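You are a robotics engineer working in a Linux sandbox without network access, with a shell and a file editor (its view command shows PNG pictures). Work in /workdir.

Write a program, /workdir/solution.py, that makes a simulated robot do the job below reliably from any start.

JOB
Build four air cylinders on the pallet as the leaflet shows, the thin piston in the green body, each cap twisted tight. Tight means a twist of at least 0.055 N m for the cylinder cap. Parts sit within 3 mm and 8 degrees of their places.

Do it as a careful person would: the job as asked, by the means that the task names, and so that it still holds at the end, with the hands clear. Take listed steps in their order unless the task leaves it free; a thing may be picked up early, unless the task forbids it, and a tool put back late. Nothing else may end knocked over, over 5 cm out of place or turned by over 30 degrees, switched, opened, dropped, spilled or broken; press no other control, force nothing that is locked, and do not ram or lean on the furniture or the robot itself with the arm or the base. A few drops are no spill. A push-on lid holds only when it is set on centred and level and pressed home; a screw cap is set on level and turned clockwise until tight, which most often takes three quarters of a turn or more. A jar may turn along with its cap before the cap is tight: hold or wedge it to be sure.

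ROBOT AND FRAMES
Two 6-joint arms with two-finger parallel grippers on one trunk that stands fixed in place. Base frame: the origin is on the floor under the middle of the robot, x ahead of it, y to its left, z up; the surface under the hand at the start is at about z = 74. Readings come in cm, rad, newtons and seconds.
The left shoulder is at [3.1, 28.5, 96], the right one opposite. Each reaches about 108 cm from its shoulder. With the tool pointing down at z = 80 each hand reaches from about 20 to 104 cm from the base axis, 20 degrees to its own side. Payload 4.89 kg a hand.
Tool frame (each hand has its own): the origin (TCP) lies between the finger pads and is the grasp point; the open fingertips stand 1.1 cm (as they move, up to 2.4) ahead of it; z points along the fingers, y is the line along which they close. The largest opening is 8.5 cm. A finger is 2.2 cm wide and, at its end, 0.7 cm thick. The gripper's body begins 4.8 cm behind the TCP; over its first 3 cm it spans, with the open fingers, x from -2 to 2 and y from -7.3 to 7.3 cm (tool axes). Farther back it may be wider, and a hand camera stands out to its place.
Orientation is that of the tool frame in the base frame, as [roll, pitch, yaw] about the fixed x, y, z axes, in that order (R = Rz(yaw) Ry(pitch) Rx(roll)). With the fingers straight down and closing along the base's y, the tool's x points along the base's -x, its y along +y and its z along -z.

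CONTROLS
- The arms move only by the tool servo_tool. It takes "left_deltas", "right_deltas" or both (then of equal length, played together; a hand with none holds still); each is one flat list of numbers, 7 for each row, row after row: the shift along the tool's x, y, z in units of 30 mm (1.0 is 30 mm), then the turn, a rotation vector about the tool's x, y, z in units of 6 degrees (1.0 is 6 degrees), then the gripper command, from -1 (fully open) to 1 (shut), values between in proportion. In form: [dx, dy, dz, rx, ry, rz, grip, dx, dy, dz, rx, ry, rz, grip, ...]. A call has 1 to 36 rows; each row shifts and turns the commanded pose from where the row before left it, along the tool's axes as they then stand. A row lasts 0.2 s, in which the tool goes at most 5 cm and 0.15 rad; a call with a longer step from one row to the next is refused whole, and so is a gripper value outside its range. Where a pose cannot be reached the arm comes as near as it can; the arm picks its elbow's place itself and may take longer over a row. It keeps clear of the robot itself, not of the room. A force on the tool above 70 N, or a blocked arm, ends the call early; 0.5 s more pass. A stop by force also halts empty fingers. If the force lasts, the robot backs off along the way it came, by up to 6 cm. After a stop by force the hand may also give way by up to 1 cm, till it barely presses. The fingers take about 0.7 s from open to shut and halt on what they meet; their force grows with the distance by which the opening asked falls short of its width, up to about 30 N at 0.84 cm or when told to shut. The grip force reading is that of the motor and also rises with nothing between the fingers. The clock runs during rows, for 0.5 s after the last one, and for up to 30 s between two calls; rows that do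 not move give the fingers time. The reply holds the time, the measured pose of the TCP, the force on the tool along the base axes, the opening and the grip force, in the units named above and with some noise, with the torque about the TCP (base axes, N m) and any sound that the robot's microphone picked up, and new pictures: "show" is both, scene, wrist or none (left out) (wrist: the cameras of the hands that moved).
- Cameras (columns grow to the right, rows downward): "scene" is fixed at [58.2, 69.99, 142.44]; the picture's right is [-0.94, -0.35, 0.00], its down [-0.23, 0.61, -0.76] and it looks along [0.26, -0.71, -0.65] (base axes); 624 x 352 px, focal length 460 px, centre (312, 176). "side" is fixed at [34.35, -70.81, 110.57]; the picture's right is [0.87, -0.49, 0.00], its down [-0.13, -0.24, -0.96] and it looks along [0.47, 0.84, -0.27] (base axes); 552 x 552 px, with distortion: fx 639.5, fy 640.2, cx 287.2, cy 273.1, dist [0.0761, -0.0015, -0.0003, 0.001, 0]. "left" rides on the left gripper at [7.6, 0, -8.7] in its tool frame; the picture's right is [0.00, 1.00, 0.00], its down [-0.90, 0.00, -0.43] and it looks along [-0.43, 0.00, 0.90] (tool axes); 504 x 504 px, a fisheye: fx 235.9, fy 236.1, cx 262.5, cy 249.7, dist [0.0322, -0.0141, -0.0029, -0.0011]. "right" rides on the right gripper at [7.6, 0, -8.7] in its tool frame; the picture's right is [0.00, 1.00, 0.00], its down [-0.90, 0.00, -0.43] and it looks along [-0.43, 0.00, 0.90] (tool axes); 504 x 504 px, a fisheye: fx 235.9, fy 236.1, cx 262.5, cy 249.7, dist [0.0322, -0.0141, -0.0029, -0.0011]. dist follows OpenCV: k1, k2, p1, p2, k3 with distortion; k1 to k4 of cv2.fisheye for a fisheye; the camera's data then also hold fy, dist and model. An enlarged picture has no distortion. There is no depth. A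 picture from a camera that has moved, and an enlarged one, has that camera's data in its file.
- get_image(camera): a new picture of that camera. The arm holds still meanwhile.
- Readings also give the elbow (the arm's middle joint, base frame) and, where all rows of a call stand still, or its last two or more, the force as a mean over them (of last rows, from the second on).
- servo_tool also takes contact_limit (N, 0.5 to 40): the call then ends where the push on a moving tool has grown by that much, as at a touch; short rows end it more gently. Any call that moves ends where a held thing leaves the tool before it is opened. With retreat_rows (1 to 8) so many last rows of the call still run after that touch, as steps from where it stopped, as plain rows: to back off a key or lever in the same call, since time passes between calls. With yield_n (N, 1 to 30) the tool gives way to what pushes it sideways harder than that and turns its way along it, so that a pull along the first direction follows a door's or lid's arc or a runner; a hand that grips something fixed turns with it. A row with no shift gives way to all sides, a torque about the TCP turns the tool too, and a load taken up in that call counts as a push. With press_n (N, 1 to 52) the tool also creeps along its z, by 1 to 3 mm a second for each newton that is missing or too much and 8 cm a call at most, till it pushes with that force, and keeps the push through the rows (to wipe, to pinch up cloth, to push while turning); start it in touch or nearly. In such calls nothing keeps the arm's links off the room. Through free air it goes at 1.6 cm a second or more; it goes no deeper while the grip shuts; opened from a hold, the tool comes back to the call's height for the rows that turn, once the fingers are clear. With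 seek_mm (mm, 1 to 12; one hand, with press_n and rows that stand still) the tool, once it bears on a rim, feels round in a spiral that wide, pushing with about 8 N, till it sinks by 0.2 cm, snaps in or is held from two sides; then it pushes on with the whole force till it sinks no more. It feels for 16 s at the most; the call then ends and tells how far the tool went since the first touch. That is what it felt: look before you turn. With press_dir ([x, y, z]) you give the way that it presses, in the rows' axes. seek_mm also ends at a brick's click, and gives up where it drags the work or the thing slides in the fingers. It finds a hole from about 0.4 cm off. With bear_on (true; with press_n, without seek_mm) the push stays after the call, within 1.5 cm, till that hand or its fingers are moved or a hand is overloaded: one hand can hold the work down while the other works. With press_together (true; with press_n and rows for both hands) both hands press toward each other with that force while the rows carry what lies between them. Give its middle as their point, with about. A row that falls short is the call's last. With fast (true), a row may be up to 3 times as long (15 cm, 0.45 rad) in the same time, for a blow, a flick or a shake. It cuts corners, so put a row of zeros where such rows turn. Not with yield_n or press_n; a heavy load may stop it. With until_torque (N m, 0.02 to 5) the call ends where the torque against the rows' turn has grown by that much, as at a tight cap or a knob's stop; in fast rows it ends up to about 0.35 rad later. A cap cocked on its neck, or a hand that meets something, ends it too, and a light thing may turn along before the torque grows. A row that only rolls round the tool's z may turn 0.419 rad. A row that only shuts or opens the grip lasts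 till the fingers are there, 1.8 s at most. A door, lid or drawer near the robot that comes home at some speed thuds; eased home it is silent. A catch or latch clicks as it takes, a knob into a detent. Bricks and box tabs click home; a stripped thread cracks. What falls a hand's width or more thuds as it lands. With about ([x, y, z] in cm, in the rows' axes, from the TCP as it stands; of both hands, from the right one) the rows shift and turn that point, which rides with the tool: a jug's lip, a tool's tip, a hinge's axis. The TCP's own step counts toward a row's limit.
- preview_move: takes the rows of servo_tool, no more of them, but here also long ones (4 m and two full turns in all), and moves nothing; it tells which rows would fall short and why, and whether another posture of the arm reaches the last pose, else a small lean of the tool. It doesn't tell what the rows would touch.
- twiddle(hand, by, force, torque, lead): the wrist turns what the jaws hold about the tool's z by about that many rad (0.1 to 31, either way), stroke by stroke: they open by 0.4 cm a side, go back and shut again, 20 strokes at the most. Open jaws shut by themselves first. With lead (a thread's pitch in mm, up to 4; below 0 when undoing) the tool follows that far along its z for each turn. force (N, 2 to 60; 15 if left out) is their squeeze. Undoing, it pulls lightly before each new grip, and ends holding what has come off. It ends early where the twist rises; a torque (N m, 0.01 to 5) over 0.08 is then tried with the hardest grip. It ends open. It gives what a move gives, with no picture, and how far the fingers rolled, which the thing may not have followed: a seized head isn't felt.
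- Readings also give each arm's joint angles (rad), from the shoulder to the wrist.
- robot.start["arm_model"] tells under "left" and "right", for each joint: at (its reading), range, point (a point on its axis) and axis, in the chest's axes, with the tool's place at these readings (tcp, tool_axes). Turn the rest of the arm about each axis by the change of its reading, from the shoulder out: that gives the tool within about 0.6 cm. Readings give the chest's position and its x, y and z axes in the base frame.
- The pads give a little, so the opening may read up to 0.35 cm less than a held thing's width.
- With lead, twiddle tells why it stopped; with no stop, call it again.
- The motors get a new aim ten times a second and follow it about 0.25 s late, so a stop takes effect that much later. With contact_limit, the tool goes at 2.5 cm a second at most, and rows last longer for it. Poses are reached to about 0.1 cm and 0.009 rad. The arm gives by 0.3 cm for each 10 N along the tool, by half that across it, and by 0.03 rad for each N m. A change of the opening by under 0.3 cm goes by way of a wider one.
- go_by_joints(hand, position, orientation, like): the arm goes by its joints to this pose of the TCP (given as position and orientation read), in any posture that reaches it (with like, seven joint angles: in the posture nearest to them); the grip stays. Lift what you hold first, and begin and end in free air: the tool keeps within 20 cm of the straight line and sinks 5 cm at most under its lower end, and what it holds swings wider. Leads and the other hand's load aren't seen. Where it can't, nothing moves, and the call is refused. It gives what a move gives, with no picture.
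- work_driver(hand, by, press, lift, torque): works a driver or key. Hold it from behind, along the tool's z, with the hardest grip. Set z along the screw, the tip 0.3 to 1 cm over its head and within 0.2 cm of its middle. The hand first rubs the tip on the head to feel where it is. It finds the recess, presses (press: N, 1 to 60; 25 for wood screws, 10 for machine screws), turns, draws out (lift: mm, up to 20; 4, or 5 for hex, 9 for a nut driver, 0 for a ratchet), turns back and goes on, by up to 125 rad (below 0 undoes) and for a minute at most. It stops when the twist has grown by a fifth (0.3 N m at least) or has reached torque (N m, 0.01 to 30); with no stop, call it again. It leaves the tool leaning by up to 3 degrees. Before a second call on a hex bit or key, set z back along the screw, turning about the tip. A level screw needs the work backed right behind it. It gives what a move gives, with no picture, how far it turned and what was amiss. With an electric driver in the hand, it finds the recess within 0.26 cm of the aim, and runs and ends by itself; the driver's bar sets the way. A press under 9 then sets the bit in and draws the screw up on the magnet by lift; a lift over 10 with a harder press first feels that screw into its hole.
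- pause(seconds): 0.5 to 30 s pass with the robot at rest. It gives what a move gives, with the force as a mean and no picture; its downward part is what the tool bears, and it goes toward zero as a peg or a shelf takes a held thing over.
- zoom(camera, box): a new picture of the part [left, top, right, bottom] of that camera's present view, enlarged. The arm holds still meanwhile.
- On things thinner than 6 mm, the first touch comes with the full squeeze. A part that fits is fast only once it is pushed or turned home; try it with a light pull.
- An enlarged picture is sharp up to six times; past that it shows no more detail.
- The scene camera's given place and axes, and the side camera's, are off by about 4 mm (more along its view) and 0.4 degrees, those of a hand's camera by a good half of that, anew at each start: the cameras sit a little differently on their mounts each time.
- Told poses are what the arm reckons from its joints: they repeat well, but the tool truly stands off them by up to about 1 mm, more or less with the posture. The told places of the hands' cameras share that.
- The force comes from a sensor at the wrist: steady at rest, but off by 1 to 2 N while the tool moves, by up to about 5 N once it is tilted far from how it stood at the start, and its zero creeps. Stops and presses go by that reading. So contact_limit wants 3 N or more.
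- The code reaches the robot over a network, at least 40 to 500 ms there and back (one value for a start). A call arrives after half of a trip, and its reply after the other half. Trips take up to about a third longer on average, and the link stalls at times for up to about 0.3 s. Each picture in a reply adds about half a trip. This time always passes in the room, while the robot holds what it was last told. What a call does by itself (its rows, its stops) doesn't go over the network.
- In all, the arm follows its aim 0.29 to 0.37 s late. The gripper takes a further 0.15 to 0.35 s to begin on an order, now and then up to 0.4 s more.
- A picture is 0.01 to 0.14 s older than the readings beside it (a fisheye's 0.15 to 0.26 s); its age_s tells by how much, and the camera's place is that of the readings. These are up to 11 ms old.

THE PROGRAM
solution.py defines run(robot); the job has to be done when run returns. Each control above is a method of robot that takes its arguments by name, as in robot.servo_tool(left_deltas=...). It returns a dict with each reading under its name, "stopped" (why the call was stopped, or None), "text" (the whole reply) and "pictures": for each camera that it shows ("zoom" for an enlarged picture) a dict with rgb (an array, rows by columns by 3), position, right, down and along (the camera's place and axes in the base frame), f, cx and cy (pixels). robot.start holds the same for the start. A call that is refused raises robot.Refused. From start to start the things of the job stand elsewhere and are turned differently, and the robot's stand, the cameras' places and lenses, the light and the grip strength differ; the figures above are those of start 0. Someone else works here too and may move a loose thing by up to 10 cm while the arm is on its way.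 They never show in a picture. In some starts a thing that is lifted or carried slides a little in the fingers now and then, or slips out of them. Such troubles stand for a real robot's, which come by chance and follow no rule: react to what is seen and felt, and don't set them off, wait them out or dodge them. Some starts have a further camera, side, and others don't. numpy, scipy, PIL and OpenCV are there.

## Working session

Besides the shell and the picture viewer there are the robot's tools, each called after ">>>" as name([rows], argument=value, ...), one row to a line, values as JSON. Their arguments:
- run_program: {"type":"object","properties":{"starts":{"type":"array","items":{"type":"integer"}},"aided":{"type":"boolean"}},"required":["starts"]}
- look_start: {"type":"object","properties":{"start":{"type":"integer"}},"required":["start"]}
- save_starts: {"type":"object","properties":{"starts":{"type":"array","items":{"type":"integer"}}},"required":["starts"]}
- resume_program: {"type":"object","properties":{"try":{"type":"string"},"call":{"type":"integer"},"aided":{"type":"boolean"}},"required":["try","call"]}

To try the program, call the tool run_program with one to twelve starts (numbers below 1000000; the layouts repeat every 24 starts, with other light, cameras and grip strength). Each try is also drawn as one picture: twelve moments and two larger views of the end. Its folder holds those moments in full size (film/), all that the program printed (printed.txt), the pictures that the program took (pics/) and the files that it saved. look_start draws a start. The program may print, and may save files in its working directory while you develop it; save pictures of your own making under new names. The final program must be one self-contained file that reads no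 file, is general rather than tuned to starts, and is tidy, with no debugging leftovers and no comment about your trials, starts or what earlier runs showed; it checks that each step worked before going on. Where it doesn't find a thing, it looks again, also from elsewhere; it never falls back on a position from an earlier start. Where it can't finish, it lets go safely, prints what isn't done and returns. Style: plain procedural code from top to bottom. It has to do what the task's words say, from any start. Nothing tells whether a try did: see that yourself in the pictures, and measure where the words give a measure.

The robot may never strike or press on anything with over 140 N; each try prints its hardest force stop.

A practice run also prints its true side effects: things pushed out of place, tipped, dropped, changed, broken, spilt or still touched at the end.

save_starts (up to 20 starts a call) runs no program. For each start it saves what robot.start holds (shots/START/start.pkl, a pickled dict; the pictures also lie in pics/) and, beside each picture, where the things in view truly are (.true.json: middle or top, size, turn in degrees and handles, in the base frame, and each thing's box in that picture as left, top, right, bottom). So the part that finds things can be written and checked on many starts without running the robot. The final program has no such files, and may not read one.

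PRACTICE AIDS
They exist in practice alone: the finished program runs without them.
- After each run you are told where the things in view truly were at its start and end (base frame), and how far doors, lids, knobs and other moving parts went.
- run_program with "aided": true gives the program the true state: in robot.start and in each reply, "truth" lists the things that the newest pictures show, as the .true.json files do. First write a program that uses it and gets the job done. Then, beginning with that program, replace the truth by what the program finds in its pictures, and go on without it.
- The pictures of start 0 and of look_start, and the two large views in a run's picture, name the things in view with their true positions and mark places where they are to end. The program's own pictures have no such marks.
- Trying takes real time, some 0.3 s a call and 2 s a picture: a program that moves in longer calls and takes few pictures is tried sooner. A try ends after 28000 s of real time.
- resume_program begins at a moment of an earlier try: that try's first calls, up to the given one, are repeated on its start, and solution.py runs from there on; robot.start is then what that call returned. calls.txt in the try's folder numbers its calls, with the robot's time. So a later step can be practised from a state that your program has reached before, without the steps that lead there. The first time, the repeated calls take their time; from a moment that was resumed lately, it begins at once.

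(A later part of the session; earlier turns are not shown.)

```bash
cd /workdir; cat dev/p0_head.py dev/p1_vision.py dev/p2_models.py
```

```text
from itertools import product

import cv2
import numpy as np
from scipy import ndimage
from scipy.spatial.transform import Rotation

UP = np.array([0.0, 0.0, 1.0])
TABLE = 74.0
CAMERA_PLACE = np.array([7.6, 0.0, -8.7])
CAMERA_AXES = np.array([[0, -0.9029, -0.4299], [1, 0, 0], [0, -0.4299, 0.9029]])
EDGE_TRUST = 0.1
CHANNELS = {"grey": lambda r, g, b: (r + g + b) / 3,
            "orange": lambda r, g, b: np.minimum(r - b, 1.5 * (r - g)),
            "green": lambda r, g, b: np.minimum(g - r, 2 * (g - b)),
            "blue": lambda r, g, b: b - g,
            "yellow": lambda r, g, b: np.minimum(g - b, r - b) - np.maximum(r - g, 0) / 2,
            "red": lambda r, g, b: r - g + 2 * np.minimum(b - g, 0),
            "pale": lambda r, g, b: 2 * np.minimum(np.minimum(r, g), b) - np.maximum(np.maximum(r, g), b)}
LEAST_TINT = {"orange": 0.5, "green": 0.25, "blue": 0.38, "yellow": 0.1, "red": -0.05, "pale": 0.1}

# Each kind of part: height and radius (cm), and the channel in which it stands out.
PARTS = {"orange body": (2.5, 2.0, "orange"), "green body": (2.26, 2.0, "green"), "cap": (0.8, 2.0, "yellow"),
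         "silver body": (2.5, 2.0, "pale"), "wide piston": (2.1, 0.98, "blue"), "thin piston": (2.1, 0.79, "yellow"),
         "spring": (1.45, 0.735, "red")}
ROD = 0.385
UPRIGHT = (1, 1, 0.01, 1e-4, 1e-4)
POCKET_RADIUS = 2.07
PALLET_TOP = 78.04
POCKET_DEPTH = 0.62
# Levels on which a part may come to rest: the table, a cap on it, a pocket's floor, the pallet, a body on that.
RESTS = (TABLE, TABLE + 0.8, PALLET_TOP - POCKET_DEPTH, PALLET_TOP, PALLET_TOP - POCKET_DEPTH + 2.5)
LABEL = (4.6, 0.25, 0.65, 2.6)

# The leaflet's arrangement, in the pallet's frame: x toward the label, y to the left of that.
POCKETS = [((3.315, 5.78), ("orange body", "wide piston", "spring", "cap")),
           ((3.315, -5.78), ("silver body", "wide piston", "spring", "cap")),
           ((-3.315, 5.78), ("green body", "thin piston", "spring", "cap")),
           ((-3.315, -5.78), ("orange body", "wide piston", "spring", "cap"))]

# How each family is gripped (cm): its width there, and how far under its top the fingertips reach.
GRIPS = {"body": (4.0, 1.15), "piston": (0.77, 0.6), "spring": (1.47, 0.5), "cap": (4.0, 0.38)}
LEAST_SHARE = {"body": 0.45, "piston": 0.55, "spring": 0.42, "cap": 0.4}
CAP_SKIRT = 0.37
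CAP_RISE = 0.43
BORE_FLOOR = 0.27
PISTON_HEAD = 0.42
TWIST = 0.075
GIVE = np.array([0.015, 0.015, 0.03])

SIDES = {"left": 1, "right": -1}
STRETCH = 81.2
# The hand and the obstacles are taken as larger than they are, so a little overlap is still tried, with care.
LEAST_ROOM = -1.2
CARRY_HEIGHT = 87.5
HOVER = 3.5
# The gripper's body, camera and last wrist joint as spheres in the tool frame: x, y, z, radius.
HAND_BODY = [(0, 0, -7.5, 2.7), (0, 0, -11.5, 4.3), (0, 0, -15, 4.3), (0, 0, -19, 4.3), (0, 0, -24.2, 5.0),
             (7.6, 0, -9.5, 2.8), (5, 0, -11.5, 2.5), (-4, 0, -11, 2.0)]

CELL = 0.125
MAP_X, MAP_Y = np.arange(50, 118, CELL), np.arange(-56, 62, CELL)

state = {}


def unit(v):
    return v / np.maximum(np.linalg.norm(v, axis=-1, keepdims=True), 1e-9)


def family(kind):
    return kind.split()[-1]


def project(view, points):
    q = (points - view["eye"]) @ view["axes"]
    return q[..., :2] / np.maximum(q[..., 2:], 1e-3) * view["f"] + view["centre"]


def sample(image, pixels):
    """Bilinear values at pixels; those outside the picture repeat its border."""
    return ndimage.map_coordinates(image, [pixels[..., 1], pixels[..., 0]], order=1, mode="nearest")


def channel(view, name):
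    """One grey picture in which things of the named colour are bright."""
    if name not in view:
        view[name] = cv2.GaussianBlur(CHANNELS[name](*cv2.split(view["rgb"])), (0, 0), 0.7)
    return view[name]


def image_normals(view, points, along, outward):
    """Pixels of edge points and the unit normals there, pointing to the edge's outer side."""
    pixels = project(view, points)
    t = project(view, points + 0.01 * along) - pixels
    n = unit(t[:, ::-1] * [-1, 1])
    side = np.sum((project(view, points + 0.01 * outward) - pixels) * n, axis=1)
    return pixels, n * np.where(side < 0, -1, 1)[:, None]


def placed(view, model, position, axes):
    """A model's visible edges at a pose: channel, points in its own frame, pixels and normals."""
    for name, points, along, outward in model(view, axes.T @ (view["eye"] - position)):
        pixels, normals = image_normals(view, position + points @ axes.T, along @ axes.T, outward @ axes.T)
        seen = sample(view["hidden"], pixels) == 0 if "hidden" in view else slice(None)
        yield name, points[seen], pixels[seen], normals[seen]


def edge_scores(view, model, position, axes, shifts, step):
    """For positions shifted on a grid, how well the model's edges lie on the picture's."""
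    blur = max(1.0, 0.45 * step * view["f"] / np.linalg.norm(view["eye"] - position))
    blur, total, count = round(blur, 1), np.zeros(len(shifts)), 0
    for name, points, _, normals in placed(view, model, position, axes):
        if (name, blur) not in view:
            smooth = cv2.GaussianBlur(channel(view, name), (0, 0), blur)
            g = np.dstack(np.gradient(smooth)[::-1]) * blur
            view[name, blur] = np.pad(g / (np.linalg.norm(g, axis=2, keepdims=True) + 2.0), ((1, 1), (1, 1), (0, 0)))
        g = view[name, blur]
        pixels = project(view, (position + points[::2] @ axes.T) + shifts[:, None])
        u = np.clip(np.rint(pixels).astype(int) + 1, 0, np.array(g.shape[1::-1]) - 1)
        total -= np.sum(g[u[..., 1], u[..., 0]] * normals[::2], axis=(1, 2))
        count += len(points[::2])
    return total / max(count, 1)


def best_shift(view, model, position, axes, shifts, step):
    scores = edge_scores(view, model, position, axes, shifts, step)
    return position + shifts[np.argmax(scores)], scores.max()


def find_edges(image, pixels, normals, reach):
    """Along each normal, the steepest fall within reach: its offset in pixels and its strength."""
    t = np.arange(-reach - 3, reach + 3.01, 0.5)
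    profiles = sample(image, pixels[:, None] + t[None, :, None] * normals[:, None])
    fall = -2 * ndimage.gaussian_filter1d(profiles, 1.6, axis=1, order=1, mode="nearest")[:, 5:-5]
    t = t[5:-5]
    peak = (fall[:, 1:-1] >= fall[:, :-2]) & (fall[:, 1:-1] > fall[:, 2:])
    k = np.argmax(np.where(peak, fall[:, 1:-1] * (1 - 0.5 * (t[1:-1] / reach) ** 2), -1), axis=1) + 1
    i = np.arange(len(pixels))
    a, b, c = fall[i, k - 1], fall[i, k], fall[i, k + 1]
    offset = t[k] + 0.25 * np.clip((a - c) / np.minimum(a - 2 * b + c, -1e-9), -1, 1)
    inside = np.all((pixels > 2) & (pixels < np.array(image.shape[::-1]) - 3), axis=1)
    return offset, np.where(peak[i, k - 1] & inside, b, 0)


def fit_model(views, model, position, axes, spread, reaches=(7, 4, 2.5, 2)):
    """Refine a pose until the model's edges lie on the pictures' edges.

    spread: how far the pose may be off, as three shifts (cm) and three turns (rad) in the base axes.
    Returns the pose and the share of the edges that was found.
    """
    spread = np.array(spread, float)
    total = np.zeros(6)
    for reach in reaches:
        rows, offsets, weights = [], [], []
        for view in views:
            for name, points, pixels, normals in placed(view, model, position, axes):
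                offset, strength = find_edges(channel(view, name), pixels, normals, reach)
                arms = points @ axes.T
                moves = [e + 0 * arms for e in np.eye(3)] + [np.cross(e, arms) for e in np.eye(3)]
                rows.append(np.column_stack([
                    np.sum((project(view, position + arms + 1e-4 * m) - pixels) * normals, axis=1) / 1e-4
                    for m in moves]))
                offsets.append(offset)
                weights.append(np.clip(strength / 2.5 - 0.2, 0, 1))
        rows, offsets, weights = np.vstack(rows), np.concatenate(offsets), np.concatenate(weights)
        step = np.zeros(6)
        for scale in np.geomspace(reach, reach / 4, 6):
            w = weights / (1 + ((offsets - rows @ step) / scale) ** 2) ** 2 * EDGE_TRUST
            step = np.linalg.solve(rows.T @ (rows * w[:, None]) + np.diag(spread ** -2.0),
                                   rows.T @ (w * offsets) - total / spread ** 2)
        total += step
        position = position + step[:3]
        axes = Rotation.from_rotvec(step[3:]).as_matrix() @ axes
    tolerance = max(1.3, 0.02 * views[0]["f"] / np.linalg.norm(views[0]["eye"] - position))
    found = (np.abs(offsets - rows @ step) < tolerance) & (weights > 0.15)
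    return position, axes, float(np.sum(found) / max(len(found), 20))


def ring(name, radius, height, sign=1, eye=None, side=0, count=72):
    """A level circle, bright inside (sign 1) or outside; side 1 keeps the arc that faces the eye, -1 the rest."""
    a = np.arange(count) * 2 * np.pi / count
    out = np.column_stack([np.cos(a), np.sin(a), 0 * a])
    if side:
        out = out[side * (out @ eye - radius) > 0]
    return name, out * radius + [0, 0, height], np.cross(UP, out), out * sign


def flanks(name, radius, low, high, eye, count=10):
    """The two straight lines of an upright cylinder's outline."""
    reach = np.hypot(eye[0], eye[1])
    count = count if reach > radius + 2 else 0
    half = np.arccos(min(1.0, radius / reach))
    a = np.arctan2(eye[1], eye[0]) + np.repeat([-half, half], count)
    out = np.column_stack([np.cos(a), np.sin(a), 0 * a])
    return name, out * radius + np.outer(np.tile(np.linspace(low, high, count), 2), UP), UP + 0 * out, out


def tip_depth(gap):
    """How far the fingertips stand ahead of the TCP at an opening."""
    return np.sqrt(5.7 ** 2 - (gap / 2 - 0.58) ** 2) - 3.27


def finger_model(view, eye):
    """The edges of the two finger pads in the tool frame, at the opening of that view."""
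    inner, base = view["gap"] / 2 + 0.004, tip_depth(view["gap"]) - 3.70
    edges = []
    for s in (-1, 1):
        for x, y, z, outward in ((1.095, 0.159, np.linspace(0.2, 3.0, 20), (0, -s, 0)),
                                 (1.095, 0.666, np.linspace(0.2, 2.3, 20), (0, s, 0)),
                                 (-1.095, 0.0, np.linspace(0.3, 3.0, 20), (0, s, 0)),
                                 (1.095, np.linspace(0.25, 0.6, 8), 0.0, (0, 0, -1)),
                                 (1.095, np.linspace(0.05, 0.6, 10), 3.381, (0, 0, -1))):
            points = np.column_stack(np.broadcast_arrays(x, s * (inner + y), base + z))
            outward = outward + 0 * points
            edges.append(("grey", points, np.cross(outward, [1, 0, 0]), outward))
    return edges


def grid(step, *ranges):
    """Shifts on a grid that reaches so far along x, y and z."""
    lines = [np.arange(-np.floor(r / step), np.floor(r / step) + 1) * step for r in ranges]
    return np.stack(np.meshgrid(*lines), axis=-1).reshape(-1, 3)


def mount_from_fingers(views):
    """The camera's true place and axes in the tool frame, from pictures given in that frame."""
    position, axes = np.zeros(3), np.eye(3)
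    for step, reach in ((0.12, 0.85), (0.04, 0.2)):
        position, _ = best_shift(views[0], finger_model, position, axes, grid(step, reach, reach, reach), step)
    position, axes, found = fit_model(views, finger_model, position, axes, [0.5] * 3 + [0.005] * 3, (10, 7, 4, 3, 2))
    return axes.T @ (views[0]["eye"] - position), axes.T @ views[0]["axes"], found


def finger_mask(view, position, axes, gap):
    """The part of a hand camera's picture that the fingers cover."""
    mask = np.zeros(view["rgb"].shape[:2], np.uint8)
    tip = tip_depth(gap)
    for s in (-1, 1):
        corners = np.array([[x, s * (gap / 2 + y), tip + z] for x in (-1.15, 1.15)
                            for y, z in ((-0.03, 0.03), (0.75, 0.03), (-0.03, -3.8), (2.4, -3.8), (1.6, -1.5))])
        pixels = project(view, position + corners @ axes.T)
        cv2.fillConvexPoly(mask, cv2.convexHull(np.rint(pixels).astype(np.int32)), 255)
    return mask


def body_edges(kind, eye):
    top, radius, colour = PARTS[kind]
    bore = 0.885 if kind == "green body" else 1.075
    return [ring("grey", 1.232, top - 0.03), ring("grey", 1.722, top - 0.01, -1), ring("grey", bore, top - 0.02, -1),
            ring(colour, radius, top - 0.02)]


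def piston_edges(kind, eye):
    _, radius, colour = PARTS[kind]
    name, points, along, outward = ring(colour, radius, 0.39, 1, eye, -1)
    sight = eye - points
    reach = np.clip(-np.sum(points[:, :2] * sight[:, :2], axis=1) / np.sum(sight[:, :2] ** 2, axis=1), 0,
                    1.7 / sight[:, 2])
    clear = np.linalg.norm((points + reach[:, None] * sight)[:, :2], axis=1) > ROD
    edges = [(name, points[clear], along[clear], outward[clear]), ring(colour, radius, 0.03, 1, eye, 1)]
    if np.hypot(eye[0], eye[1]) > 0.42 * eye[2]:
        edges.append(ring(colour, ROD, 2.03, 1, eye, -1, 36))
    return edges


def spring_edges(kind, eye):
    """Both sides of the coiled wire."""
    turns = np.linspace(0, 4.5, 130)
    a = 2 * np.pi * turns
    wire = np.column_stack([0.685 * np.cos(a), 0.685 * np.sin(a), np.interp(turns, [0.55, 3.95], [0.07, 1.4])])
    along = unit(np.gradient(wire, axis=0))
    across = unit(np.cross(along, eye - wire))
    return [("red", wire + 0.05 * s * across, along, s * across) for s in (-1, 1)]


def cap_edges(kind, eye):
    return [ring("yellow", 2.0, 0.76, 1, count=108), ring("yellow", 0.5, 0.78, -1, count=36)]


def part_model(kind):
    """The edges of a part that stands upright with the middle of its foot at the origin."""
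    edges = {"body": body_edges, "piston": piston_edges, "spring": spring_edges, "cap": cap_edges}[family(kind)]
    return lambda view, eye: edges(kind, eye)


def top_model(kind):
    """What shows of a piston or a spring that stands in a body."""
    if kind == "spring":
        return lambda view, eye: [(name, *(a[arrays[0][:, 2] > 1.05] for a in arrays))
                                  for name, *arrays in spring_edges(kind, eye)]
    return lambda view, eye: [ring(PARTS[kind][2], ROD - 0.02, 2.07, count=36)]


def cylinders(kind):
    """A part's outer shape as a stack of cylinders: the radius, the lower and the upper end of each."""
    height, radius, _ = PARTS[kind]
    if "piston" in kind:
        return [(radius, 0, PISTON_HEAD), (ROD, PISTON_HEAD, height)]
    return [(radius, CAP_SKIRT * (kind == "cap"), height)]


def extent(kind, direction):
    """How far a part reaches from its middle in a direction, which is given in the part's own axes."""
    across, middle = np.hypot(direction[0], direction[1]), PARTS[kind][0] / 2
    return max(radius * across + (end - middle) * direction[2] for radius, *ends in cylinders(kind) for end in ends)


def outline_model(kind):
    """The outline of a part as it is seen from any side."""
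    def model(view, eye):
        edges, colour = [], PARTS[kind][2]
        for radius, low, high in cylinders(kind):
            arcs = [ring(colour, radius - 0.01, z - 0.03 * s, 1, eye, -1 if s * (eye[2] - z) > 0 else 1, int(45 * radius))
                    for z, s in ((low, -1), (high, 1))]
            sides = flanks(colour, radius, low + 0.05, high - 0.05, eye, int(7 * (high - low)))
            for (_, points, along, outward), end in zip((*arcs, sides), (-UP, UP, 0)):
                clear = np.ones(len(points), bool)
                for r, a, b in set(cylinders(kind)) - {(radius, low, high)}:
                    x, y, z = (points + np.arange(-2.5, 2.5, 0.07)[:, None, None] * unit(eye - points)).T
                    clear = ~np.any((np.hypot(x, y) < r) & (a < z) & (z < b), axis=1)
                edges.append((colour, points[clear], along[clear], (outward + end)[clear]))
        return edges
    return model


def attitudes(kind):
    """The axes of a part that stands, lies on its side or is upside down, as far as its outline tells these apart."""
    piston = "piston" in kind
    angles = [(106 if piston else 90, heading) for heading in range(0, 360 if piston else 180, 10)]
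    return Rotation.from_euler("yz", [(0, 0)] + angles + [(180, 0)] * (kind == "cap"), degrees=True).as_matrix()


def match_part(views, kind, model, axes, middles, step):
    """The best of many places for the middle of a part with these axes: its score in all views, its foot and axes."""
    feet = middles - PARTS[kind][0] / 2 * axes[:, 2]
    centre = feet.mean(axis=0)
    scores = sum(edge_scores(view, model, centre, axes, feet - centre, step) for view in views)
    return scores.max(), feet[np.argmax(scores)], axes


def contrast_at(view, points):
    grey = sample(channel(view, "grey"), project(view, points))
    return grey.std() / grey.mean()


def end_for_end(kind, foot, axes):
    return foot + PARTS[kind][0] * axes[:, 2], axes * [1, -1, -1]


def open_end_first(views, kind, foot, axes):
    """Turn a body's pose end for end where need be: its closed end looks plain, its open end does not."""
    ends = [(foot, axes), end_for_end(kind, foot, axes)]
    view, end = min(product(views, (0, 1)), key=lambda c: unit(c[0]["eye"] - ends[c[1]][0]) @ ends[c[1]][1][:, 2])
    face = ends[end][0] + grid(0.1, 1.25, 1.25, 0) @ axes.T
    note("  end contrast %.2f" % contrast_at(view, face), end="")
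    return ends[end if contrast_at(view, face) < 0.13 else 1 - end]


def fit_fallen(views, kind, rests):
    """Find how a part lies that rests on one of many points: its foot, its axes and the share of its edges found."""
    model, reaches = outline_model(kind), (9, 6, 4, 2.5, 2)
    tries = [match_part(views, kind, model, axes, rests + extent(kind, -axes[2]) * UP, 0.25) for axes in attitudes(kind)]
    if kind == "spring":
        _, foot, axes = max(tries, key=lambda t: t[0])
        middles = foot + PARTS[kind][0] / 2 * axes[:, 2] + grid(0.07, 0.28, 0.28, 0)
        model, reaches = part_model(kind), (5, 3, 2)
        tries = [match_part(views, kind, model, axes @ turned(spin), middles, 0.07)
                 for axes in attitudes(kind) for spin in np.arange(12) * np.pi / 6]
    fits = [fit_model(views, model, foot, axes, [0.3] * 3 + [0.2] * 3, reaches)
            for _, foot, axes in sorted(tries, key=lambda t: -t[0])[:6]]
    foot, axes, share = max(fits, key=lambda fit: fit[2])
    return *(open_end_first(views, kind, foot, axes) if "body" in kind else (foot, axes)), share


def pocket_model(view, eye):
    return [ring("grey", POCKET_RADIUS, 0, -1)]


def turned(angle):
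    return Rotation.from_rotvec(angle * UP).as_matrix()


def fit_part(views, kind, position, axes, reach, spread):
    """Search a part within reach of a position, then fit it: its foot, its axes and the share found."""
    model = part_model(kind)
    spins = np.arange(16) * np.pi / 8 if kind == "spring" else [0.0]
    step = max(0.04, reach / 12)
    shifts = grid(step, reach, reach, 0)
    tries = [(*best_shift(views[0], model, position, axes @ turned(a), shifts, step), a) for a in spins]
    if step > 0.04:
        position = max(tries, key=lambda t: t[1])[0]
        return fit_part(views, kind, position, axes, min(0.4, 2.5 * step), spread)
    position, _, spin = max(tries, key=lambda t: t[1])
    return fit_model(views, model, position, axes @ turned(spin), [*spread, 0.5 if kind == "spring" else 1e-4])


def rectangle(x, y, half_x, half_y, corner):
    """The sides of a level rectangle that is bright inside, up to so far from its corners."""
    edges = []
    for outward, half, length in (([1, 0, 0], half_x, half_y - corner), ([0, 1, 0], half_y, half_x - corner)):
        for s in (-1, 1):
            out = s * np.tile(outward, (int(6 * length) + 2, 1))
            along = np.cross(UP, out)
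            points = [x, y, 0] + half * out + np.linspace(-length, length, len(out))[:, None] * along
            edges.append(("grey", points, along, out))
    return edges


def pallet_model(view, eye):
    """The pallet's top plate with its label, its middle hole and its empty pockets, from the middle of that plate."""
    name, points, along, outward = ring("grey", POCKET_RADIUS, 0, -1, count=40)
    rims = [(name, points + [*p["seat"], 0], along, outward) for p in state["pockets"] if not p["contents"]]
    return rectangle(0, 0, 5.5, 8.3, 1.3) + rectangle(*LABEL, 0.1) + [ring("grey", 0.3, 0, -1, count=16)] + rims
```

```bash
cd /workdir; cat dev/p3_motion.py dev/p4_survey.py
```

```text
class Trouble(Exception):
    """A step did not go as it should."""


def call(control, **arguments):
    """Use a control that moves or waits, and keep its readings."""
    state["now"] = getattr(state["robot"], control)(**arguments)
    return state["now"]


def reading(hand, name):
    return np.array(state["now"][f"{hand}_{name}"], float)


def tool_pose(hand):
    return reading(hand, "position"), Rotation.from_euler("xyz", reading(hand, "orientation")).as_matrix()


def tool_axes(yaw, tilt):
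    """Fingers down with the camera toward the robot, then leant away from the camera and turned (degrees)."""
    return Rotation.from_euler("yz", [-tilt, yaw], degrees=True).as_matrix() @ np.diag([-1.0, 1.0, -1.0])


def yaw_and_tilt(axes):
    return np.degrees([np.arctan2(-axes[0, 1], axes[1, 1]), np.arctan2(-axes[2, 0], -axes[2, 2])])


def follow(hand, poses, settle=1, **options):
    """Send the tool through poses, one row each. Returns why it stopped early, or None."""
    rows = []
    position, axes = state["aim"][hand]
    for goal, goal_axes in poses + poses[-1:] * settle:
        turn = Rotation.from_matrix(axes.T @ goal_axes).as_rotvec(degrees=True)
        rows.append([*(axes.T @ (goal - position) / 3), *(turn / 6), state["grip"][hand]])
        position, axes = goal, goal_axes
    for first in range(0, len(rows), 36):
        deltas = np.ravel(rows[first:first + 36]).tolist()
        reply = call("servo_tool", show="none", **{f"{hand}_deltas": deltas}, **options)
        stopped = reply["stopped"] or ("out of reach" if "out of reach" in reply["text"] else None)
        if stopped:
            break
    if stopped or "press_n" in options:
        position, axes = tool_pose(hand)
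    if "press_n" in options:
        position = position - axes @ (GIVE * (axes.T @ reading(hand, "ft_force")))
    state["aim"][hand] = (position, axes)
    return stopped


def line(start, goal, step=4.0, turn=0.13):
    """Poses along the straight way between two poses."""
    rotation = Rotation.from_matrix(start[1].T @ goal[1]).as_rotvec()
    count = int(np.ceil(max(1, np.linalg.norm(goal[0] - start[0]) / step, np.linalg.norm(rotation) / turn)))
    return [(start[0] + t * (goal[0] - start[0]), start[1] @ Rotation.from_rotvec(t * rotation).as_matrix())
            for t in np.arange(1, count + 1) / count]


def glide(hand, poses, **options):
    """Follow poses through free air and check the arrival. The tracked aim is drawn toward the measured pose."""
    stopped = follow(hand, poses, **options)
    (goal, goal_axes), (stands, axes) = poses[-1], tool_pose(hand)
    off = Rotation.from_matrix(goal_axes.T @ axes).as_rotvec()
    if stopped or np.linalg.norm(stands - goal) > 0.6 or np.linalg.norm(off) > 0.04:
        state["aim"][hand] = (stands, axes)
        note("glide failed", hand, stopped, goal, stands, off, extra(state["now"]))
        raise Trouble(f"the {hand} hand did not arrive ({stopped or 'off its aim'})")
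    state["aim"][hand] = (goal + 0.4 * (stands - goal), goal_axes @ Rotation.from_rotvec(0.4 * off).as_matrix())


def move(hand, position, axes=None, step=4.0):
    aim = state["aim"][hand]
    glide(hand, line(aim, (position, aim[1] if axes is None else axes), step))


def rise(hand, by):
    """Go straight up, and go on where the call ends because the fingers leave what they touched."""
    goal = (tool_pose(hand)[0] + by * UP, state["aim"][hand][1])
    for _ in range(3):
        stopped = follow(hand, line(state["aim"][hand], goal, 1.0))
        if not stopped and np.linalg.norm(tool_pose(hand)[0] - goal[0]) < 0.3:
            break
        state["aim"][hand] = tool_pose(hand)


def lower(hand, by, step=0.15, limit=4):
    """Go slowly straight down. Returns whether something was touched on the way."""
    position, axes = state["aim"][hand]
    return bool(follow(hand, line((position, axes), (position - by * UP, axes), step), contact_limit=limit))


def downward(hand):
    """The way in the tool's axes along which a press pushes straight down, allowing for how the arm gives."""
    return unit(GIVE * -state["aim"][hand][1][2]).tolist()


def set_gap(hand, gap):
    grip = float(np.clip(1 - 2 * gap / 8.5, -1, 1))
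    if grip != state["grip"][hand]:
        state["grip"][hand] = grip
        follow(hand, [state["aim"][hand]], settle=3)
    return float(reading(hand, "finger_gap"))


def look(hand, point, radius):
    """An enlarged picture from a hand's camera of all that lies within radius of a point."""
    position, axes = tool_pose(hand)
    place, mount = state["mount"][hand]
    eye, camera = position + axes @ place, axes @ mount
    lens = state["lens"][hand]
    q = (point - eye) @ camera
    angle = np.arctan2(np.hypot(q[0], q[1]), q[2])
    bent = angle * np.polyval([*lens["dist"][::-1], 1], angle ** 2)
    half = np.clip(lens["f"] * np.arcsin(min(0.9, radius / np.linalg.norm(q))), 32, 200)
    middle = np.clip(lens["f"] * bent * unit(q[:2]) + [lens["cx"], lens["cy"]], half, 503 - half)
    box = np.rint([*(middle - half), *(middle + half)]).astype(int).tolist()
    picture = state["robot"].zoom(camera=hand, box=box)["pictures"]["zoom"]
    view = {"rgb": picture["rgb"].astype(np.float32), "eye": eye, "axes": camera, "f": picture["f"],
            "centre": np.array([picture["cx"], picture["cy"]]), "gap": float(reading(hand, "finger_gap"))}
    view["hidden"] = finger_mask(view, position, axes, view["gap"])
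    return view


def calibrate(hand):
    """Find how the hand's camera sits on its mount from the edges of the finger pads."""
    views = []
    for gap, radius in ((5, 3.85), (2, 2.45)):
        set_gap(hand, gap)
        position, axes = tool_pose(hand)
        view = look(hand, position, radius)
        del view["hidden"]
        views.append({**view, "eye": axes.T @ (view["eye"] - position), "axes": axes.T @ view["axes"]})
    place, mount, found = mount_from_fingers(views)
    note("calib", hand, place - CAMERA_PLACE, found)
    if found > 0.6:
        state["mount"][hand] = (place, mount)
    return found > 0.6


def begin(robot):
    state.update(robot=robot, now=robot.start, aim={}, grip={}, mount={}, lens={}, held=None, hand=None, trouble=None,
                 parts=[], pallet=None, fixed=np.zeros((0, 4)),
                 pockets=[{"seat": seat, "wanted": wanted, "contents": [], "tight": False} for seat, wanted in POCKETS])
    for hand in SIDES:
        state["aim"][hand] = tool_pose(hand)
        state["grip"][hand] = -1.0
        state["mount"][hand] = (CAMERA_PLACE, CAMERA_AXES)
        state["lens"][hand] = robot.get_image(camera=hand)["pictures"][hand]


def top_view(view, height):
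    """A picture redrawn on a level plane, on the grid MAP_X by MAP_Y, and where it is valid."""
    points = np.dstack(np.broadcast_arrays(MAP_X[:, None], MAP_Y[None, :], height))
    pixels = project(view, points).astype(np.float32)
    rgb = cv2.remap(view["rgb"], pixels, None, cv2.INTER_LINEAR, borderMode=cv2.BORDER_REPLICATE)
    hidden = cv2.remap(view["hidden"], pixels, None, cv2.INTER_NEAREST, borderValue=255)
    return rgb, hidden == 0


def disc(outer, inner=-1.0):
    """A kernel that takes the mean over a disc or a ring."""
    r = np.hypot(*np.meshgrid(*[np.arange(-int(outer / CELL), int(outer / CELL) + 1) * CELL] * 2))
    kernel = ((r <= outer) & (r > inner)).astype(np.float32)
    return kernel / kernel.sum()


def spots(view, kind, ground):
    """Places on a level where something of a part's colour and size stands out: (contrast, foot)."""
    height, radius, colour = PARTS[kind]
    rgb, valid = top_view(view, ground + (0.4 if "piston" in kind else 0.8 * height))
    brightness = np.maximum(rgb.mean(axis=2), 25)
    if colour == "pale":
        tint = ndimage.gaussian_gradient_magnitude(np.log(brightness), 0.8) * 2.5
    else:
        tint = CHANNELS[colour](*cv2.split(rgb)) / brightness
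    coloured = np.clip((tint - LEAST_TINT[colour]) / 0.25, 0, 1)
    inside = cv2.filter2D(coloured, -1, disc(radius, 0.9 if "body" in kind else -1))
    contrast = inside - 1.5 * cv2.filter2D(coloured, -1, disc(radius + 1.3, radius + 0.4))
    valid = ndimage.minimum_filter(valid, int(2 * radius / CELL) + 3)
    peaks = valid & (contrast == ndimage.maximum_filter(contrast, int(3 / CELL))) & (contrast > 0.15)
    return [(contrast[i, j], np.array([MAP_X[i], MAP_Y[j], ground])) for i, j in np.argwhere(peaks)]


def middle_of(part):
    return part["foot"] + PARTS[part["kind"]][0] / 2 * part["axes"][:, 2]


def parts_at(place, parts, margin):
    return [p for p in parts if np.linalg.norm((middle_of(p) - place)[:2]) < PARTS[p["kind"]][1] + margin]


def on_leaflet(place):
    return np.hypot(*(state["leaflets"][:, :2] - place[:2]).T).min() < 1


def find_parts(views, kind):
    """The parts of a kind that stand on the table apart from the known ones, the surest first."""
    found = []
    for contrast, foot, view in sorted([(*s, v) for v in views for s in spots(v, kind, TABLE)], key=lambda s: -s[0]):
        if parts_at(foot, state["parts"] + found, 0.9) or on_leaflet(foot) or on_pallet(foot, 0):
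            continue
        foot, axes, share = fit_part([view], kind, foot, np.eye(3), 0.6, UPRIGHT)
        if share > (0.3 if kind == "spring" else 0.6):
            found.append({"kind": kind, "foot": foot, "axes": axes, "score": share + contrast})
    return sorted(found, key=lambda p: -p["score"])


def likely_places(views, kind, near):
    """Places on the table or the pallet where a part that went astray near a point may lie, the likeliest first."""
    rated, places = [], []
    for view, ground in product(views, (TABLE, PALLET_TOP)):
        for contrast, place in spots(view, kind, ground):
            crossing = place + (view["eye"] - place) * (PALLET_TOP + 1 - ground) / (view["eye"][2] - ground)
            others = [p["kind"] for p in parts_at(place, state["parts"], 0.9)]
            filled = any(p["contents"] and np.linalg.norm(p["place"] - place) < 2.8 for p in state["pockets"])
            if on_pallet(crossing, 0) == (ground > TABLE) and kind not in others and not on_leaflet(place):
                rated.append((contrast - 0.015 * np.linalg.norm((place - near)[:2]) - 0.6 * (filled or bool(others)), place))
    for _, place in sorted(rated, key=lambda r: -r[0]):
        if all(np.linalg.norm(place - p) > 2.2 for p in places):
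            places.append(place)
    return places


def on_pallet(points, margin):
    position, axes = state["pallet"]
    return np.all(np.abs((points[..., :2] - position[:2]) @ axes[:2, :2]) < np.add([6.1, 8.8], margin), axis=-1)


def plan_view(views, height):
    """All pictures merged on a level plane, as a view from far above."""
    total, weight = 0.0, 1e-6
    for view in views:
        rgb, valid = top_view(view, height)
        share = np.minimum(ndimage.distance_transform_edt(valid), 40)[..., None] * view["f"] ** 2
        total, weight = total + rgb * share, weight + share
    return {"rgb": (total / weight).astype(np.float32), "eye": np.array([MAP_X[0], MAP_Y[0], height + 1000]),
            "axes": np.array([[0, 1, 0], [1, 0, 0], [0, 0, -1.0]]), "f": 1000 / CELL, "centre": np.zeros(2)}


def find_pallet(plan):
    """The middle of the pallet's plate, its axes and the share of its edges found; near its last place if known."""
    middle, axes = state["pallet"] or (np.array([84, 6, PALLET_TOP]), np.eye(3))
    shifts, most = (grid(0.4, 11, 11, 0), 48) if state["pallet"] else (grid(0.6, 15, 26, 0), 90)
    tries = [(*best_shift(plan, pallet_model, middle, axes @ turned(a), shifts, 0.5), a)
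             for a in np.radians(np.arange(-most, most, 6))]
    position, _, angle = max(tries, key=lambda t: t[1])
    return fit_model([plan], pallet_model, position, axes @ turned(angle), [1, 1, 1e-4, 1e-5, 1e-5, 0.1], (6, 4, 2.5, 2))


def table_edge(views, beyond):
    """The y of the table's left edge, which is the first long line along x to the left of beyond."""
    for view in views:
        rgb, valid = top_view(view, TABLE)
        slope = ndimage.gaussian_filter(np.log(rgb + 10), (2, 1.5, 0), order=(0, 1, 0))
        rows = (MAP_X > 66) & (MAP_X < 82)
        line_strength = np.linalg.norm(np.median(slope[rows], axis=0), axis=1)
        lines = (line_strength > 0.01) & valid[rows].all(axis=0) & (MAP_Y > beyond) & (MAP_Y < beyond + 30)
        if lines.any():
            return MAP_Y[np.argmax(lines)]
    return beyond + 2


def as_posts(top):
    """A map of heights as upright posts 1 cm apart: x, y, radius, top."""
    top = ndimage.maximum_filter(top, 5)[2::8, 2::8]
    i, j = np.nonzero(top > 0)
    return np.column_stack([MAP_X[2::8][i], MAP_Y[2::8][j], np.full(len(i), 0.55), top[i, j]])


def find_leaflets(views):
    """The leaflets, which lean back from where warm paper begins behind the pallet, as posts."""
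    middle = state["pallet"][0]
    rgb = plan_view(views, TABLE)["rgb"] + 5
    warmth = cv2.blur(np.log(rgb[..., 0] / rgb[..., 2]), (5, 3))
    rise = np.roll(warmth, -4, axis=0) - np.roll(warmth, 4, axis=0)
    edge = (rise > 0.14) & (rise < 0.6) & (np.abs(MAP_X - middle[0] - 12) < 5)[:, None]
    edge = ndimage.binary_opening(edge, np.ones((2, 40)))
    starts = np.where(edge.any(axis=0), MAP_X[np.argmax(edge, axis=0)] + 0.3, np.inf)
    behind = np.abs(MAP_Y - middle[1]) < 14
    starts[behind] = np.minimum(starts[behind], min(starts[np.abs(MAP_Y - middle[1]) < 20].min(), middle[0] + 11))
    depth = MAP_X[:, None] - np.where(starts < ndimage.minimum_filter(starts, 160) + 2.5, starts, np.inf)
    return as_posts(np.where((depth > 0.3) & (depth < 17), np.minimum(TABLE + 1.96 * depth, 100.5), 0))


def find_others(views):
    """The cabinet beside the table and the things of the next workplace, as posts."""
    points = np.dstack(np.meshgrid(MAP_X, MAP_Y, indexing="ij"))
    middle = state["pallet"][0]
    thing, seen = np.all(points < [middle[0] + 8, middle[1] - 12], axis=2), False
    for part in state["parts"]:
        thing &= np.linalg.norm(points - middle_of(part)[:2], axis=2) > PARTS[part["kind"]][1] + 1.0
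    for view in views:
        rgb, valid = top_view(view, TABLE)
        shade = np.log(rgb + 5)
        ground = ndimage.median_filter(shade[::8, ::8], (13, 13, 1)).repeat(8, axis=0).repeat(8, axis=1)
        tape = ndimage.maximum_filter(CHANNELS["yellow"](*cv2.split(rgb)) > 0.3 * rgb.mean(axis=2), 7)
        thing &= ndimage.grey_closing((np.abs(shade - ground).max(axis=2) > 0.2) & ~tape, 13) | ~valid
        seen = seen | valid
    top = np.where(ndimage.grey_opening(thing & seen & (points[..., 0] > 62), 10), TABLE + 8.3, 0)
    edge = table_edge(views, max([middle[1] + 12] + [p["foot"][1] + 2.5 for p in state["parts"]]))
    return as_posts(np.where(np.abs(points[..., 1] - edge - 12.8) < 9, 90.7, top))
```

```bash
cd /workdir; cat dev/p5_plan.py dev/p7_run.py dev/dbg.py
```

```text
def hand_spheres(gap):
    """The hand as spheres in the tool frame: x, y, z, radius."""
    tip, half = tip_depth(gap), gap / 2
    finger = [(half + 0.35, tip - 0.4, 0.4), (half + 0.35, tip - 1.5, 0.4), (half + 0.9, tip - 2.8, 0.6),
              (half + 1.6, tip - 4.3, 1.0), (half + 2.2, tip - 5.4, 1.2), (5.6, -7.5, 1.6)]
    return [(x, s * y, z, r) for y, z, r in finger for x in (-0.7, 0.7) for s in (-1, 1)] + HAND_BODY


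def obstacles(spare=None):
    """All that stands in the way, as posts. What stands at the point spare is left out, and the pallet under it."""
    things = [(*middle_of(p)[:2], PARTS[p["kind"]][1] + 0.4 * (1 - abs(p["axes"][2, 2])),
               middle_of(p)[2] + extent(p["kind"], p["axes"][2])) for p in state["parts"]]
    things += [(*p["place"][:2], 2.0, PALLET_TOP + 2.4) for p in state["pockets"] if p["contents"]]
    things = [t for t in things if spare is None or np.hypot(t[0] - spare[0], t[1] - spare[1]) > 1]
    if state["pallet"] and (spare is None or not on_pallet(spare, 0)):
        position, axes = state["pallet"]
        things += [(*p[:2], 0.7, PALLET_TOP) for p in position + grid(0.9, 5.5, 8.2, 0) @ axes.T]
    return np.vstack([state["fixed"], *things])


def clearance(centres, radius, posts):
    """How far balls stay from the posts and, unless they are as small as the fingers, from the table."""
    low, high = centres.min(axis=0) - radius - 5, centres.max(axis=0) + radius + 5
    near = posts[np.all((posts[:, :2] > low[:2]) & (posts[:, :2] < high[:2]), axis=1) & (posts[:, 3] > low[2])]
    aside = np.maximum(np.linalg.norm(centres[:, None, :2] - near[:, :2], axis=2) - near[:, 2], 0)
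    above = np.maximum(centres[:, 2:] - near[:, 3], 0)
    least = np.hypot(aside, above).min(axis=1, initial=99)
    return (np.minimum(least, centres[:, 2] - TABLE) if radius > 1.5 else least) - radius


def room(hand, poses, spheres, posts):
    """For each pose, how far (up to 3 cm) hand and arm stay from the posts and the arm from its limits.

    What the arm lacks counts threefold, since only the hand feels a touch.
    """
    positions, axes = (np.array(v) for v in zip(*poses))
    side = SIDES[hand]
    shoulder = np.array([6, 42 * side, 96])
    wrist = positions - 24.2 * axes[:, :, 2] - shoulder
    heading = np.arctan2(wrist[:, 1], wrist[:, 0]) + side * np.arcsin(13.4 / np.hypot(wrist[:, 0], wrist[:, 1]))
    outward = side * np.column_stack([-np.sin(heading), np.cos(heading), 0 * heading])
    across = np.cross(axes[:, :, 2], side * outward)
    wrist += 13.4 * outward - 10 * unit(across)
    stretch = np.linalg.norm(wrist, axis=1)
    bend = np.sqrt(np.maximum(40.85 ** 2 - stretch ** 2 / 4, 0))
    elbow = 0.52 * wrist + bend[:, None] * unit(np.cross(wrist, side * outward))
    roll = np.arccos(np.clip(-np.sum(unit(across) * axes[:, :, 0], axis=1), -1, 1))
    arm = np.min([STRETCH - stretch, 20 * (3.0 - roll), 20 * (np.linalg.norm(across, axis=1) - 0.3),
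                  *(clearance(shoulder + wrist - d * outward, 6.5, posts) for d in (0.7, 7.4, 13.4)),
                  *(clearance(shoulder + wrist + t * (elbow - wrist), 5, posts) for t in (0.2, 0.4, 0.6, 0.8))], axis=0)
    gripper = [clearance(positions + axes @ s[:3], s[3], posts) for s in np.array(spheres)]
    return np.min([arm, 3 * arm, *gripper], axis=0, initial=3)


def tip_pose(tip, yaw, tilt, gap):
    """The tool's pose with a point between its fingertips, the nearer to their lower corners the more it leans."""
    axes = tool_axes(yaw, tilt)
    return tip - axes @ [np.clip(0.02 * tilt, -0.9, 0.9), 0, tip_depth(gap)], axes


def best_yaw(hand, tip, tilt, gap, sweep=0):
    """The yaw that leaves the most room at a point and above it, also when turned on by sweep: (room, yaw)."""
    yaws = np.arange(-120 - sweep, 121, 5)
    poses = [tip_pose(tip + up * UP, yaw + turn, tilt, gap)
             for yaw in yaws for up in (0, HOVER) for turn in {0, sweep / 2, sweep}]
    rooms = room(hand, poses, hand_spheres(gap), obstacles(tip)).reshape(len(yaws), -1).min(axis=1)
    best = np.argmax(np.minimum(rooms, 1.5) - 0.002 * np.abs(yaws + sweep / 2))
    return min(rooms[best], 1.5), yaws[best]


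def grip_height(kind):
    return PARTS[kind][0] - GRIPS[family(kind)][1]


def mouth_of(pocket):
    """The middle of the opening that takes a pocket's next part."""
    height = PARTS[pocket["wanted"][0]][0] - POCKET_DEPTH if pocket["contents"] else 0
    return np.array([*pocket["place"][:2], PALLET_TOP + height])


def plan_carry(kind, start, goal, steepest):
    """The hand and lean that best serve a part at both places: (room, hand, tilt, first yaw, second yaw)."""
    plans, gap = [], 2 * PARTS[kind][1] + 1.2
    for hand in SIDES:
        for tilt in np.arange(0, steepest + 1, 2.5):
            first, yaw = best_yaw(hand, start + grip_height(kind) * UP, tilt, gap)
            second, end_yaw = best_yaw(hand, goal + grip_height(kind) * UP, tilt, gap, -25 * (kind == "cap"))
            least = min(first, second)
            merit = least + 0.2 * (first + second) - 0.02 * tilt + 0.002 * SIDES[hand] * (start[1] + goal[1])
            plans.append((merit, (least, hand, tilt, yaw, end_yaw)))
            if least >= 1.5:
                break
    return max(plans, key=lambda plan: plan[0])[1]


def free_spot(y=0):
    """A free place on the table before the pallet, near a given y; both hands reach the middle."""
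    middle, posts = state["pallet"][0], obstacles()
    places = np.array([middle[0] - 13, middle[1], TABLE]) + grid(1.0, 3, 22, 0)
    apart = (np.linalg.norm(places[:, None, :2] - posts[:, :2], axis=2) - posts[:, 2]).min(axis=1)
    return places[np.argmax(np.minimum(apart, 6) - 0.05 * np.abs(places[:, 1] - y))]


def grip_pose(part, yaw, tilt):
    """How the fingers take a part by its widest piece, however it lies: the pose, the width, how much they cover."""
    kind, axis, axes = part["kind"], part["axes"][:, 2], tool_axes(yaw, tilt)
    x, y, z = axes.T
    _, low, high = cylinders(kind)[0]
    point = part["foot"] + (low + high) / 2 * axis
    point = point + y * ((middle_of(part) - point) @ y)
    point = point - x * np.clip(0.04 * tilt * abs(axis[2]) - 0.45 * (x @ axis), -0.9, 0.9)
    width = extent(kind, y @ part["axes"]) + extent(kind, -y @ part["axes"])
    ground = middle_of(part)[2] - extent(kind, -part["axes"][2])
    depth = min(0.6, (point[2] - 1.1 * abs(x[2]) - ground - 0.12) / -z[2])
    return point + (depth - tip_depth(width)) * z, axes, width, depth + abs(axis @ z) * (high - low) / 2


def plan_righting(part):
    """The grip, and the way of setting down, that leave a fallen part most nearly upright.

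    Returns the room that is left, the hand, the grip's pose and width, and the place, yaw and tilt to set down with.
    """
    kind, axis, tilts, plans = part["kind"], part["axes"][:, 2], range(-65, 36, 5), []
    foot, axes = end_for_end(kind, part["foot"], part["axes"])
    either_way = [part] + [{"kind": kind, "foot": foot, "axes": axes}] * (kind == "spring")
    yaws = np.degrees(np.arctan2(axis[1], axis[0])) + np.arange(0, 360, 90 if abs(axis[2]) < 0.9 else 30)
    places, posts = [free_spot(y) for y in (-12, 0, 12)], obstacles(middle_of(part))
    for hand in SIDES:
        ends = [max(((*best_yaw(hand, spot + 0.3 * UP, tilt, 2 * PARTS[kind][1] + 1), tilt, spot) for spot in places),
                    key=lambda end: end[0]) for tilt in tilts]
        for lying, yaw, tilt in product(either_way, yaws, tilts):
            position, axes, width, cover = grip_pose(lying, yaw, tilt)
            if cover < 0.12:
                continue
            first = room(hand, [(position + up * UP, axes) for up in (0, HOVER)], hand_spheres(width + 1.2), posts).min()
            for second, end_yaw, end_tilt, spot in ends:
                lean = np.arccos(np.clip(tool_axes(0, end_tilt)[2] @ axes.T @ lying["axes"][:, 2], -1, 1))
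                merit = 2 * (min(first, 0.4) + min(second, 0.8) + min(cover, 0.42)) - lean - 0.004 * (abs(tilt) + abs(end_tilt))
                plans.append((merit, (min(first, second), hand, (position, axes), width, (spot, end_yaw, end_tilt))))
    return max(plans, key=lambda plan: plan[0])[1]


def plan_hover(point, gap, sweep=0):
    """The best way to stand over a point and to turn there by sweep: (room, yaw, hand, tilt)."""
    plans = [(*best_yaw(hand, point, tilt, gap, sweep), hand, tilt) for hand in SIDES for tilt in range(0, 36, 5)]
    return max(plans, key=lambda p: p[0] - 0.03 * p[3] + 0.2 * (p[2] == state["hand"]))


def ways(start, goal):
    """Ways between two poses at carrying height: the plainest first, then drawn back, higher, upright, or turning round."""
    (yaw, tilt), (end_yaw, end_tilt) = yaw_and_tilt(start[1]), yaw_and_tilt(goal[1])
    shortest = (end_yaw - yaw + 180) % 360 - 180
    for turn, lean, (limit, level) in product((shortest, shortest - np.copysign(360, shortest)), (1, 0),
                                              ((120, 0), (86, 0), (78, 0), (70, 8))):
        first, last = (np.array([min(p[0], limit), p[1], max(p[2], CARRY_HEIGHT + level)]) for p in (start[0], goal[0]))
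        middle = [(first + t * (last - first), tool_axes(yaw + t * turn, lean * (tilt + t * (end_tilt - tilt))))
                  for t in np.linspace(0, 1, 2 + int(abs(turn) / 40))]
        stops = [start, (first, start[1]), *middle[lean:len(middle) - lean], (last, goal[1]), goal]
        yield [pose for a, b in zip(stops, stops[1:]) for pose in line(a, b, 3.0)]


def travel(hand, position, axes):
    """Go to a pose by the first way that leaves room enough; where the best one is tight, slowly and feeling."""
    start, gap, posts = state["aim"][hand], float(reading(hand, "finger_gap")), obstacles()
    spheres = hand_spheres(gap) + [(0, 0, tip_depth(gap), gap / 2)] * bool(state["held"])
    at_start, at_goal = room(hand, [start, (position, axes)], spheres, posts)
    best = (-np.inf, None)
    for count, poses in enumerate(ways(start, (position, axes))):
        least = room(hand, poses, spheres, posts).min()
        if least > best[0] + 0.1:
            best = (least, poses)
        if least > min(at_start, at_goal, 1.0) - 0.1:
            break
    note("  travel", hand, position.round(1), count, np.array([best[0], at_start, at_goal]).round(1)) if count or best[0] < 0.4 else None
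    if best[0] < min(at_start - 0.3, LEAST_ROOM):
        raise Trouble(f"the {hand} hand has no clear way")
    glide(hand, best[1], **({"contact_limit": 10} if best[0] < 0.1 else {}))


def park(hand):
    travel(hand, np.array([52, 36 * SIDES[hand], 104.0]), tool_axes(0, 0))


def use(hand):
    """Make way for a hand: the one that worked before it goes aside."""
    if state["hand"] not in (hand, None):
        park(state["hand"])
    state["hand"] = hand


def hover(point, gap, sweep=0):
    """Bring the better placed hand over a point. Returns that hand."""
    least, yaw, hand, tilt = plan_hover(point, gap, sweep)
    note("hover", point.round(1), "%.1f" % least, yaw, hand, tilt)
    use(hand)
    set_gap(hand, gap)
    travel(hand, *tip_pose(point + HOVER * UP, yaw, tilt, gap))
    return hand


def prepare():
    for hand in SIDES:
        use(hand)
        for y in (20, 12, 28):
            travel(hand, np.array([60, y * SIDES[hand], 102.0]), tool_axes(0, 0))
            if calibrate(hand):
                break
    survey()


def withdraw():
    """Let go of anything still held and take the hand out of the way."""
    try:
        if state["trouble"] is not None:
            recover()
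        park(state["hand"])
    except (Trouble, state["robot"].Refused) as trouble:
        print(f"Not done: clearing the hands, as {trouble}.")


def report():
    for number, pocket in enumerate(state["pockets"], 1):
        left = pocket["wanted"][len(pocket["contents"]):] + ("tightening",) * (not pocket["tight"])
        print(f"Cylinder {number} ({pocket['wanted'][0]}): " + (f"not done: {', '.join(left)}." if left else "done."))


def run(robot):
    begin(robot)
    if persist(prepare):
        for layer, pocket in product(range(4), sorted(state["pockets"], key=lambda p: -p["place"][1])):
            if len(pocket["contents"]) == layer and persist(add_part, pocket, layer) and layer == 3:
                pocket["tight"] = persist(tighten, pocket)
    note("", snap("end"))
    withdraw()
    report()


import pickle
np.set_printoptions(precision=3, suppress=True, linewidth=200)
def extra(r):
    return " | ".join(l for l in r["text"].split("\n") if not l.startswith(("time", "left_", "right_", "chest")))[:420]
def st(h, tag=""):
    r = state["now"]; p, R = tool_pose(h)
    print(tag, "t=%.1f" % r["time"], "p", p, "aim-p", (state["aim"][h][0] - p).round(2), "rpy", np.degrees(r[h + "_orientation"]).round(1), "F", r[h + "_ft_force"], "T", r[h + "_ft_torque"], "gap", r[h + "_finger_gap"], "gf", r[h + "_gripper_force"], extra(r))
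COUNT=[0]
LOG = open("log.txt", "w")
_print = print
def note(*a, **k): _print(*[x for x in a if not (isinstance(x, str) and x == "")], **k, file=LOG, flush=True)
def print(*a, **k): _print(*a, **k); note(*a, **k)
def save(v, name):
    COUNT[0]+=1
    d={k: (x.astype(np.uint8) if k == "rgb" else x) for k, x in v.items() if k not in CHANNELS and isinstance(k, str)}
    d["meta"]=dict(hand=state.get("hand"), held=state.get("held"), pose=tool_pose(state["hand"]) if state.get("hand") else None, pockets=state.get("pockets"), parts=state.get("parts"), time=state["now"]["time"],
        state={k: x for k, x in state.items() if k not in ("robot", "now", "lens")} if name in ("done", "mark") else None)
    pickle.dump(d, open("%03d_%s.pkl" % (COUNT[0], name), "wb"))
    print("#%d" % COUNT[0], end=" ") if name != "tile" else None
    return v
def snap(name):
    for c in ("scene",):
        r = state["robot"].get_image(camera=c); COUNT[0]+=1
        cv2.imwrite("%03d_%s_%s.png" % (COUNT[0], name, c), r["pictures"][c]["rgb"][..., ::-1])
    return "#%d" % COUNT[0]
def truths():
    out = []
    for c in ("scene", "left", "right"):
        for t in state["robot"].get_image(camera=c).get("truth", []):
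            if not any(o["name"] == t["name"] and o["centre"] == t["centre"] for o in out): out.append(t)
    return out
def tfind(name, P, cam="left"):
    T = state["robot"].get_image(camera=cam)["truth"]
    t = min([t for t in T if name in t["name"]], key=lambda t: np.linalg.norm(np.array(t["centre"][:2]) - P[:2]))
    return t
def restore(robot, run, pkl, call_no=None):
    "set the state up as it was when a view was saved (resumed runs)"
    import re
    begin(robot)
    m = pickle.load(open("/workdir/runs/%s/%s" % (run, pkl), "rb"))["meta"]
    for k in m.get("state", {}): state[k] = m["state"][k]
    return m
```

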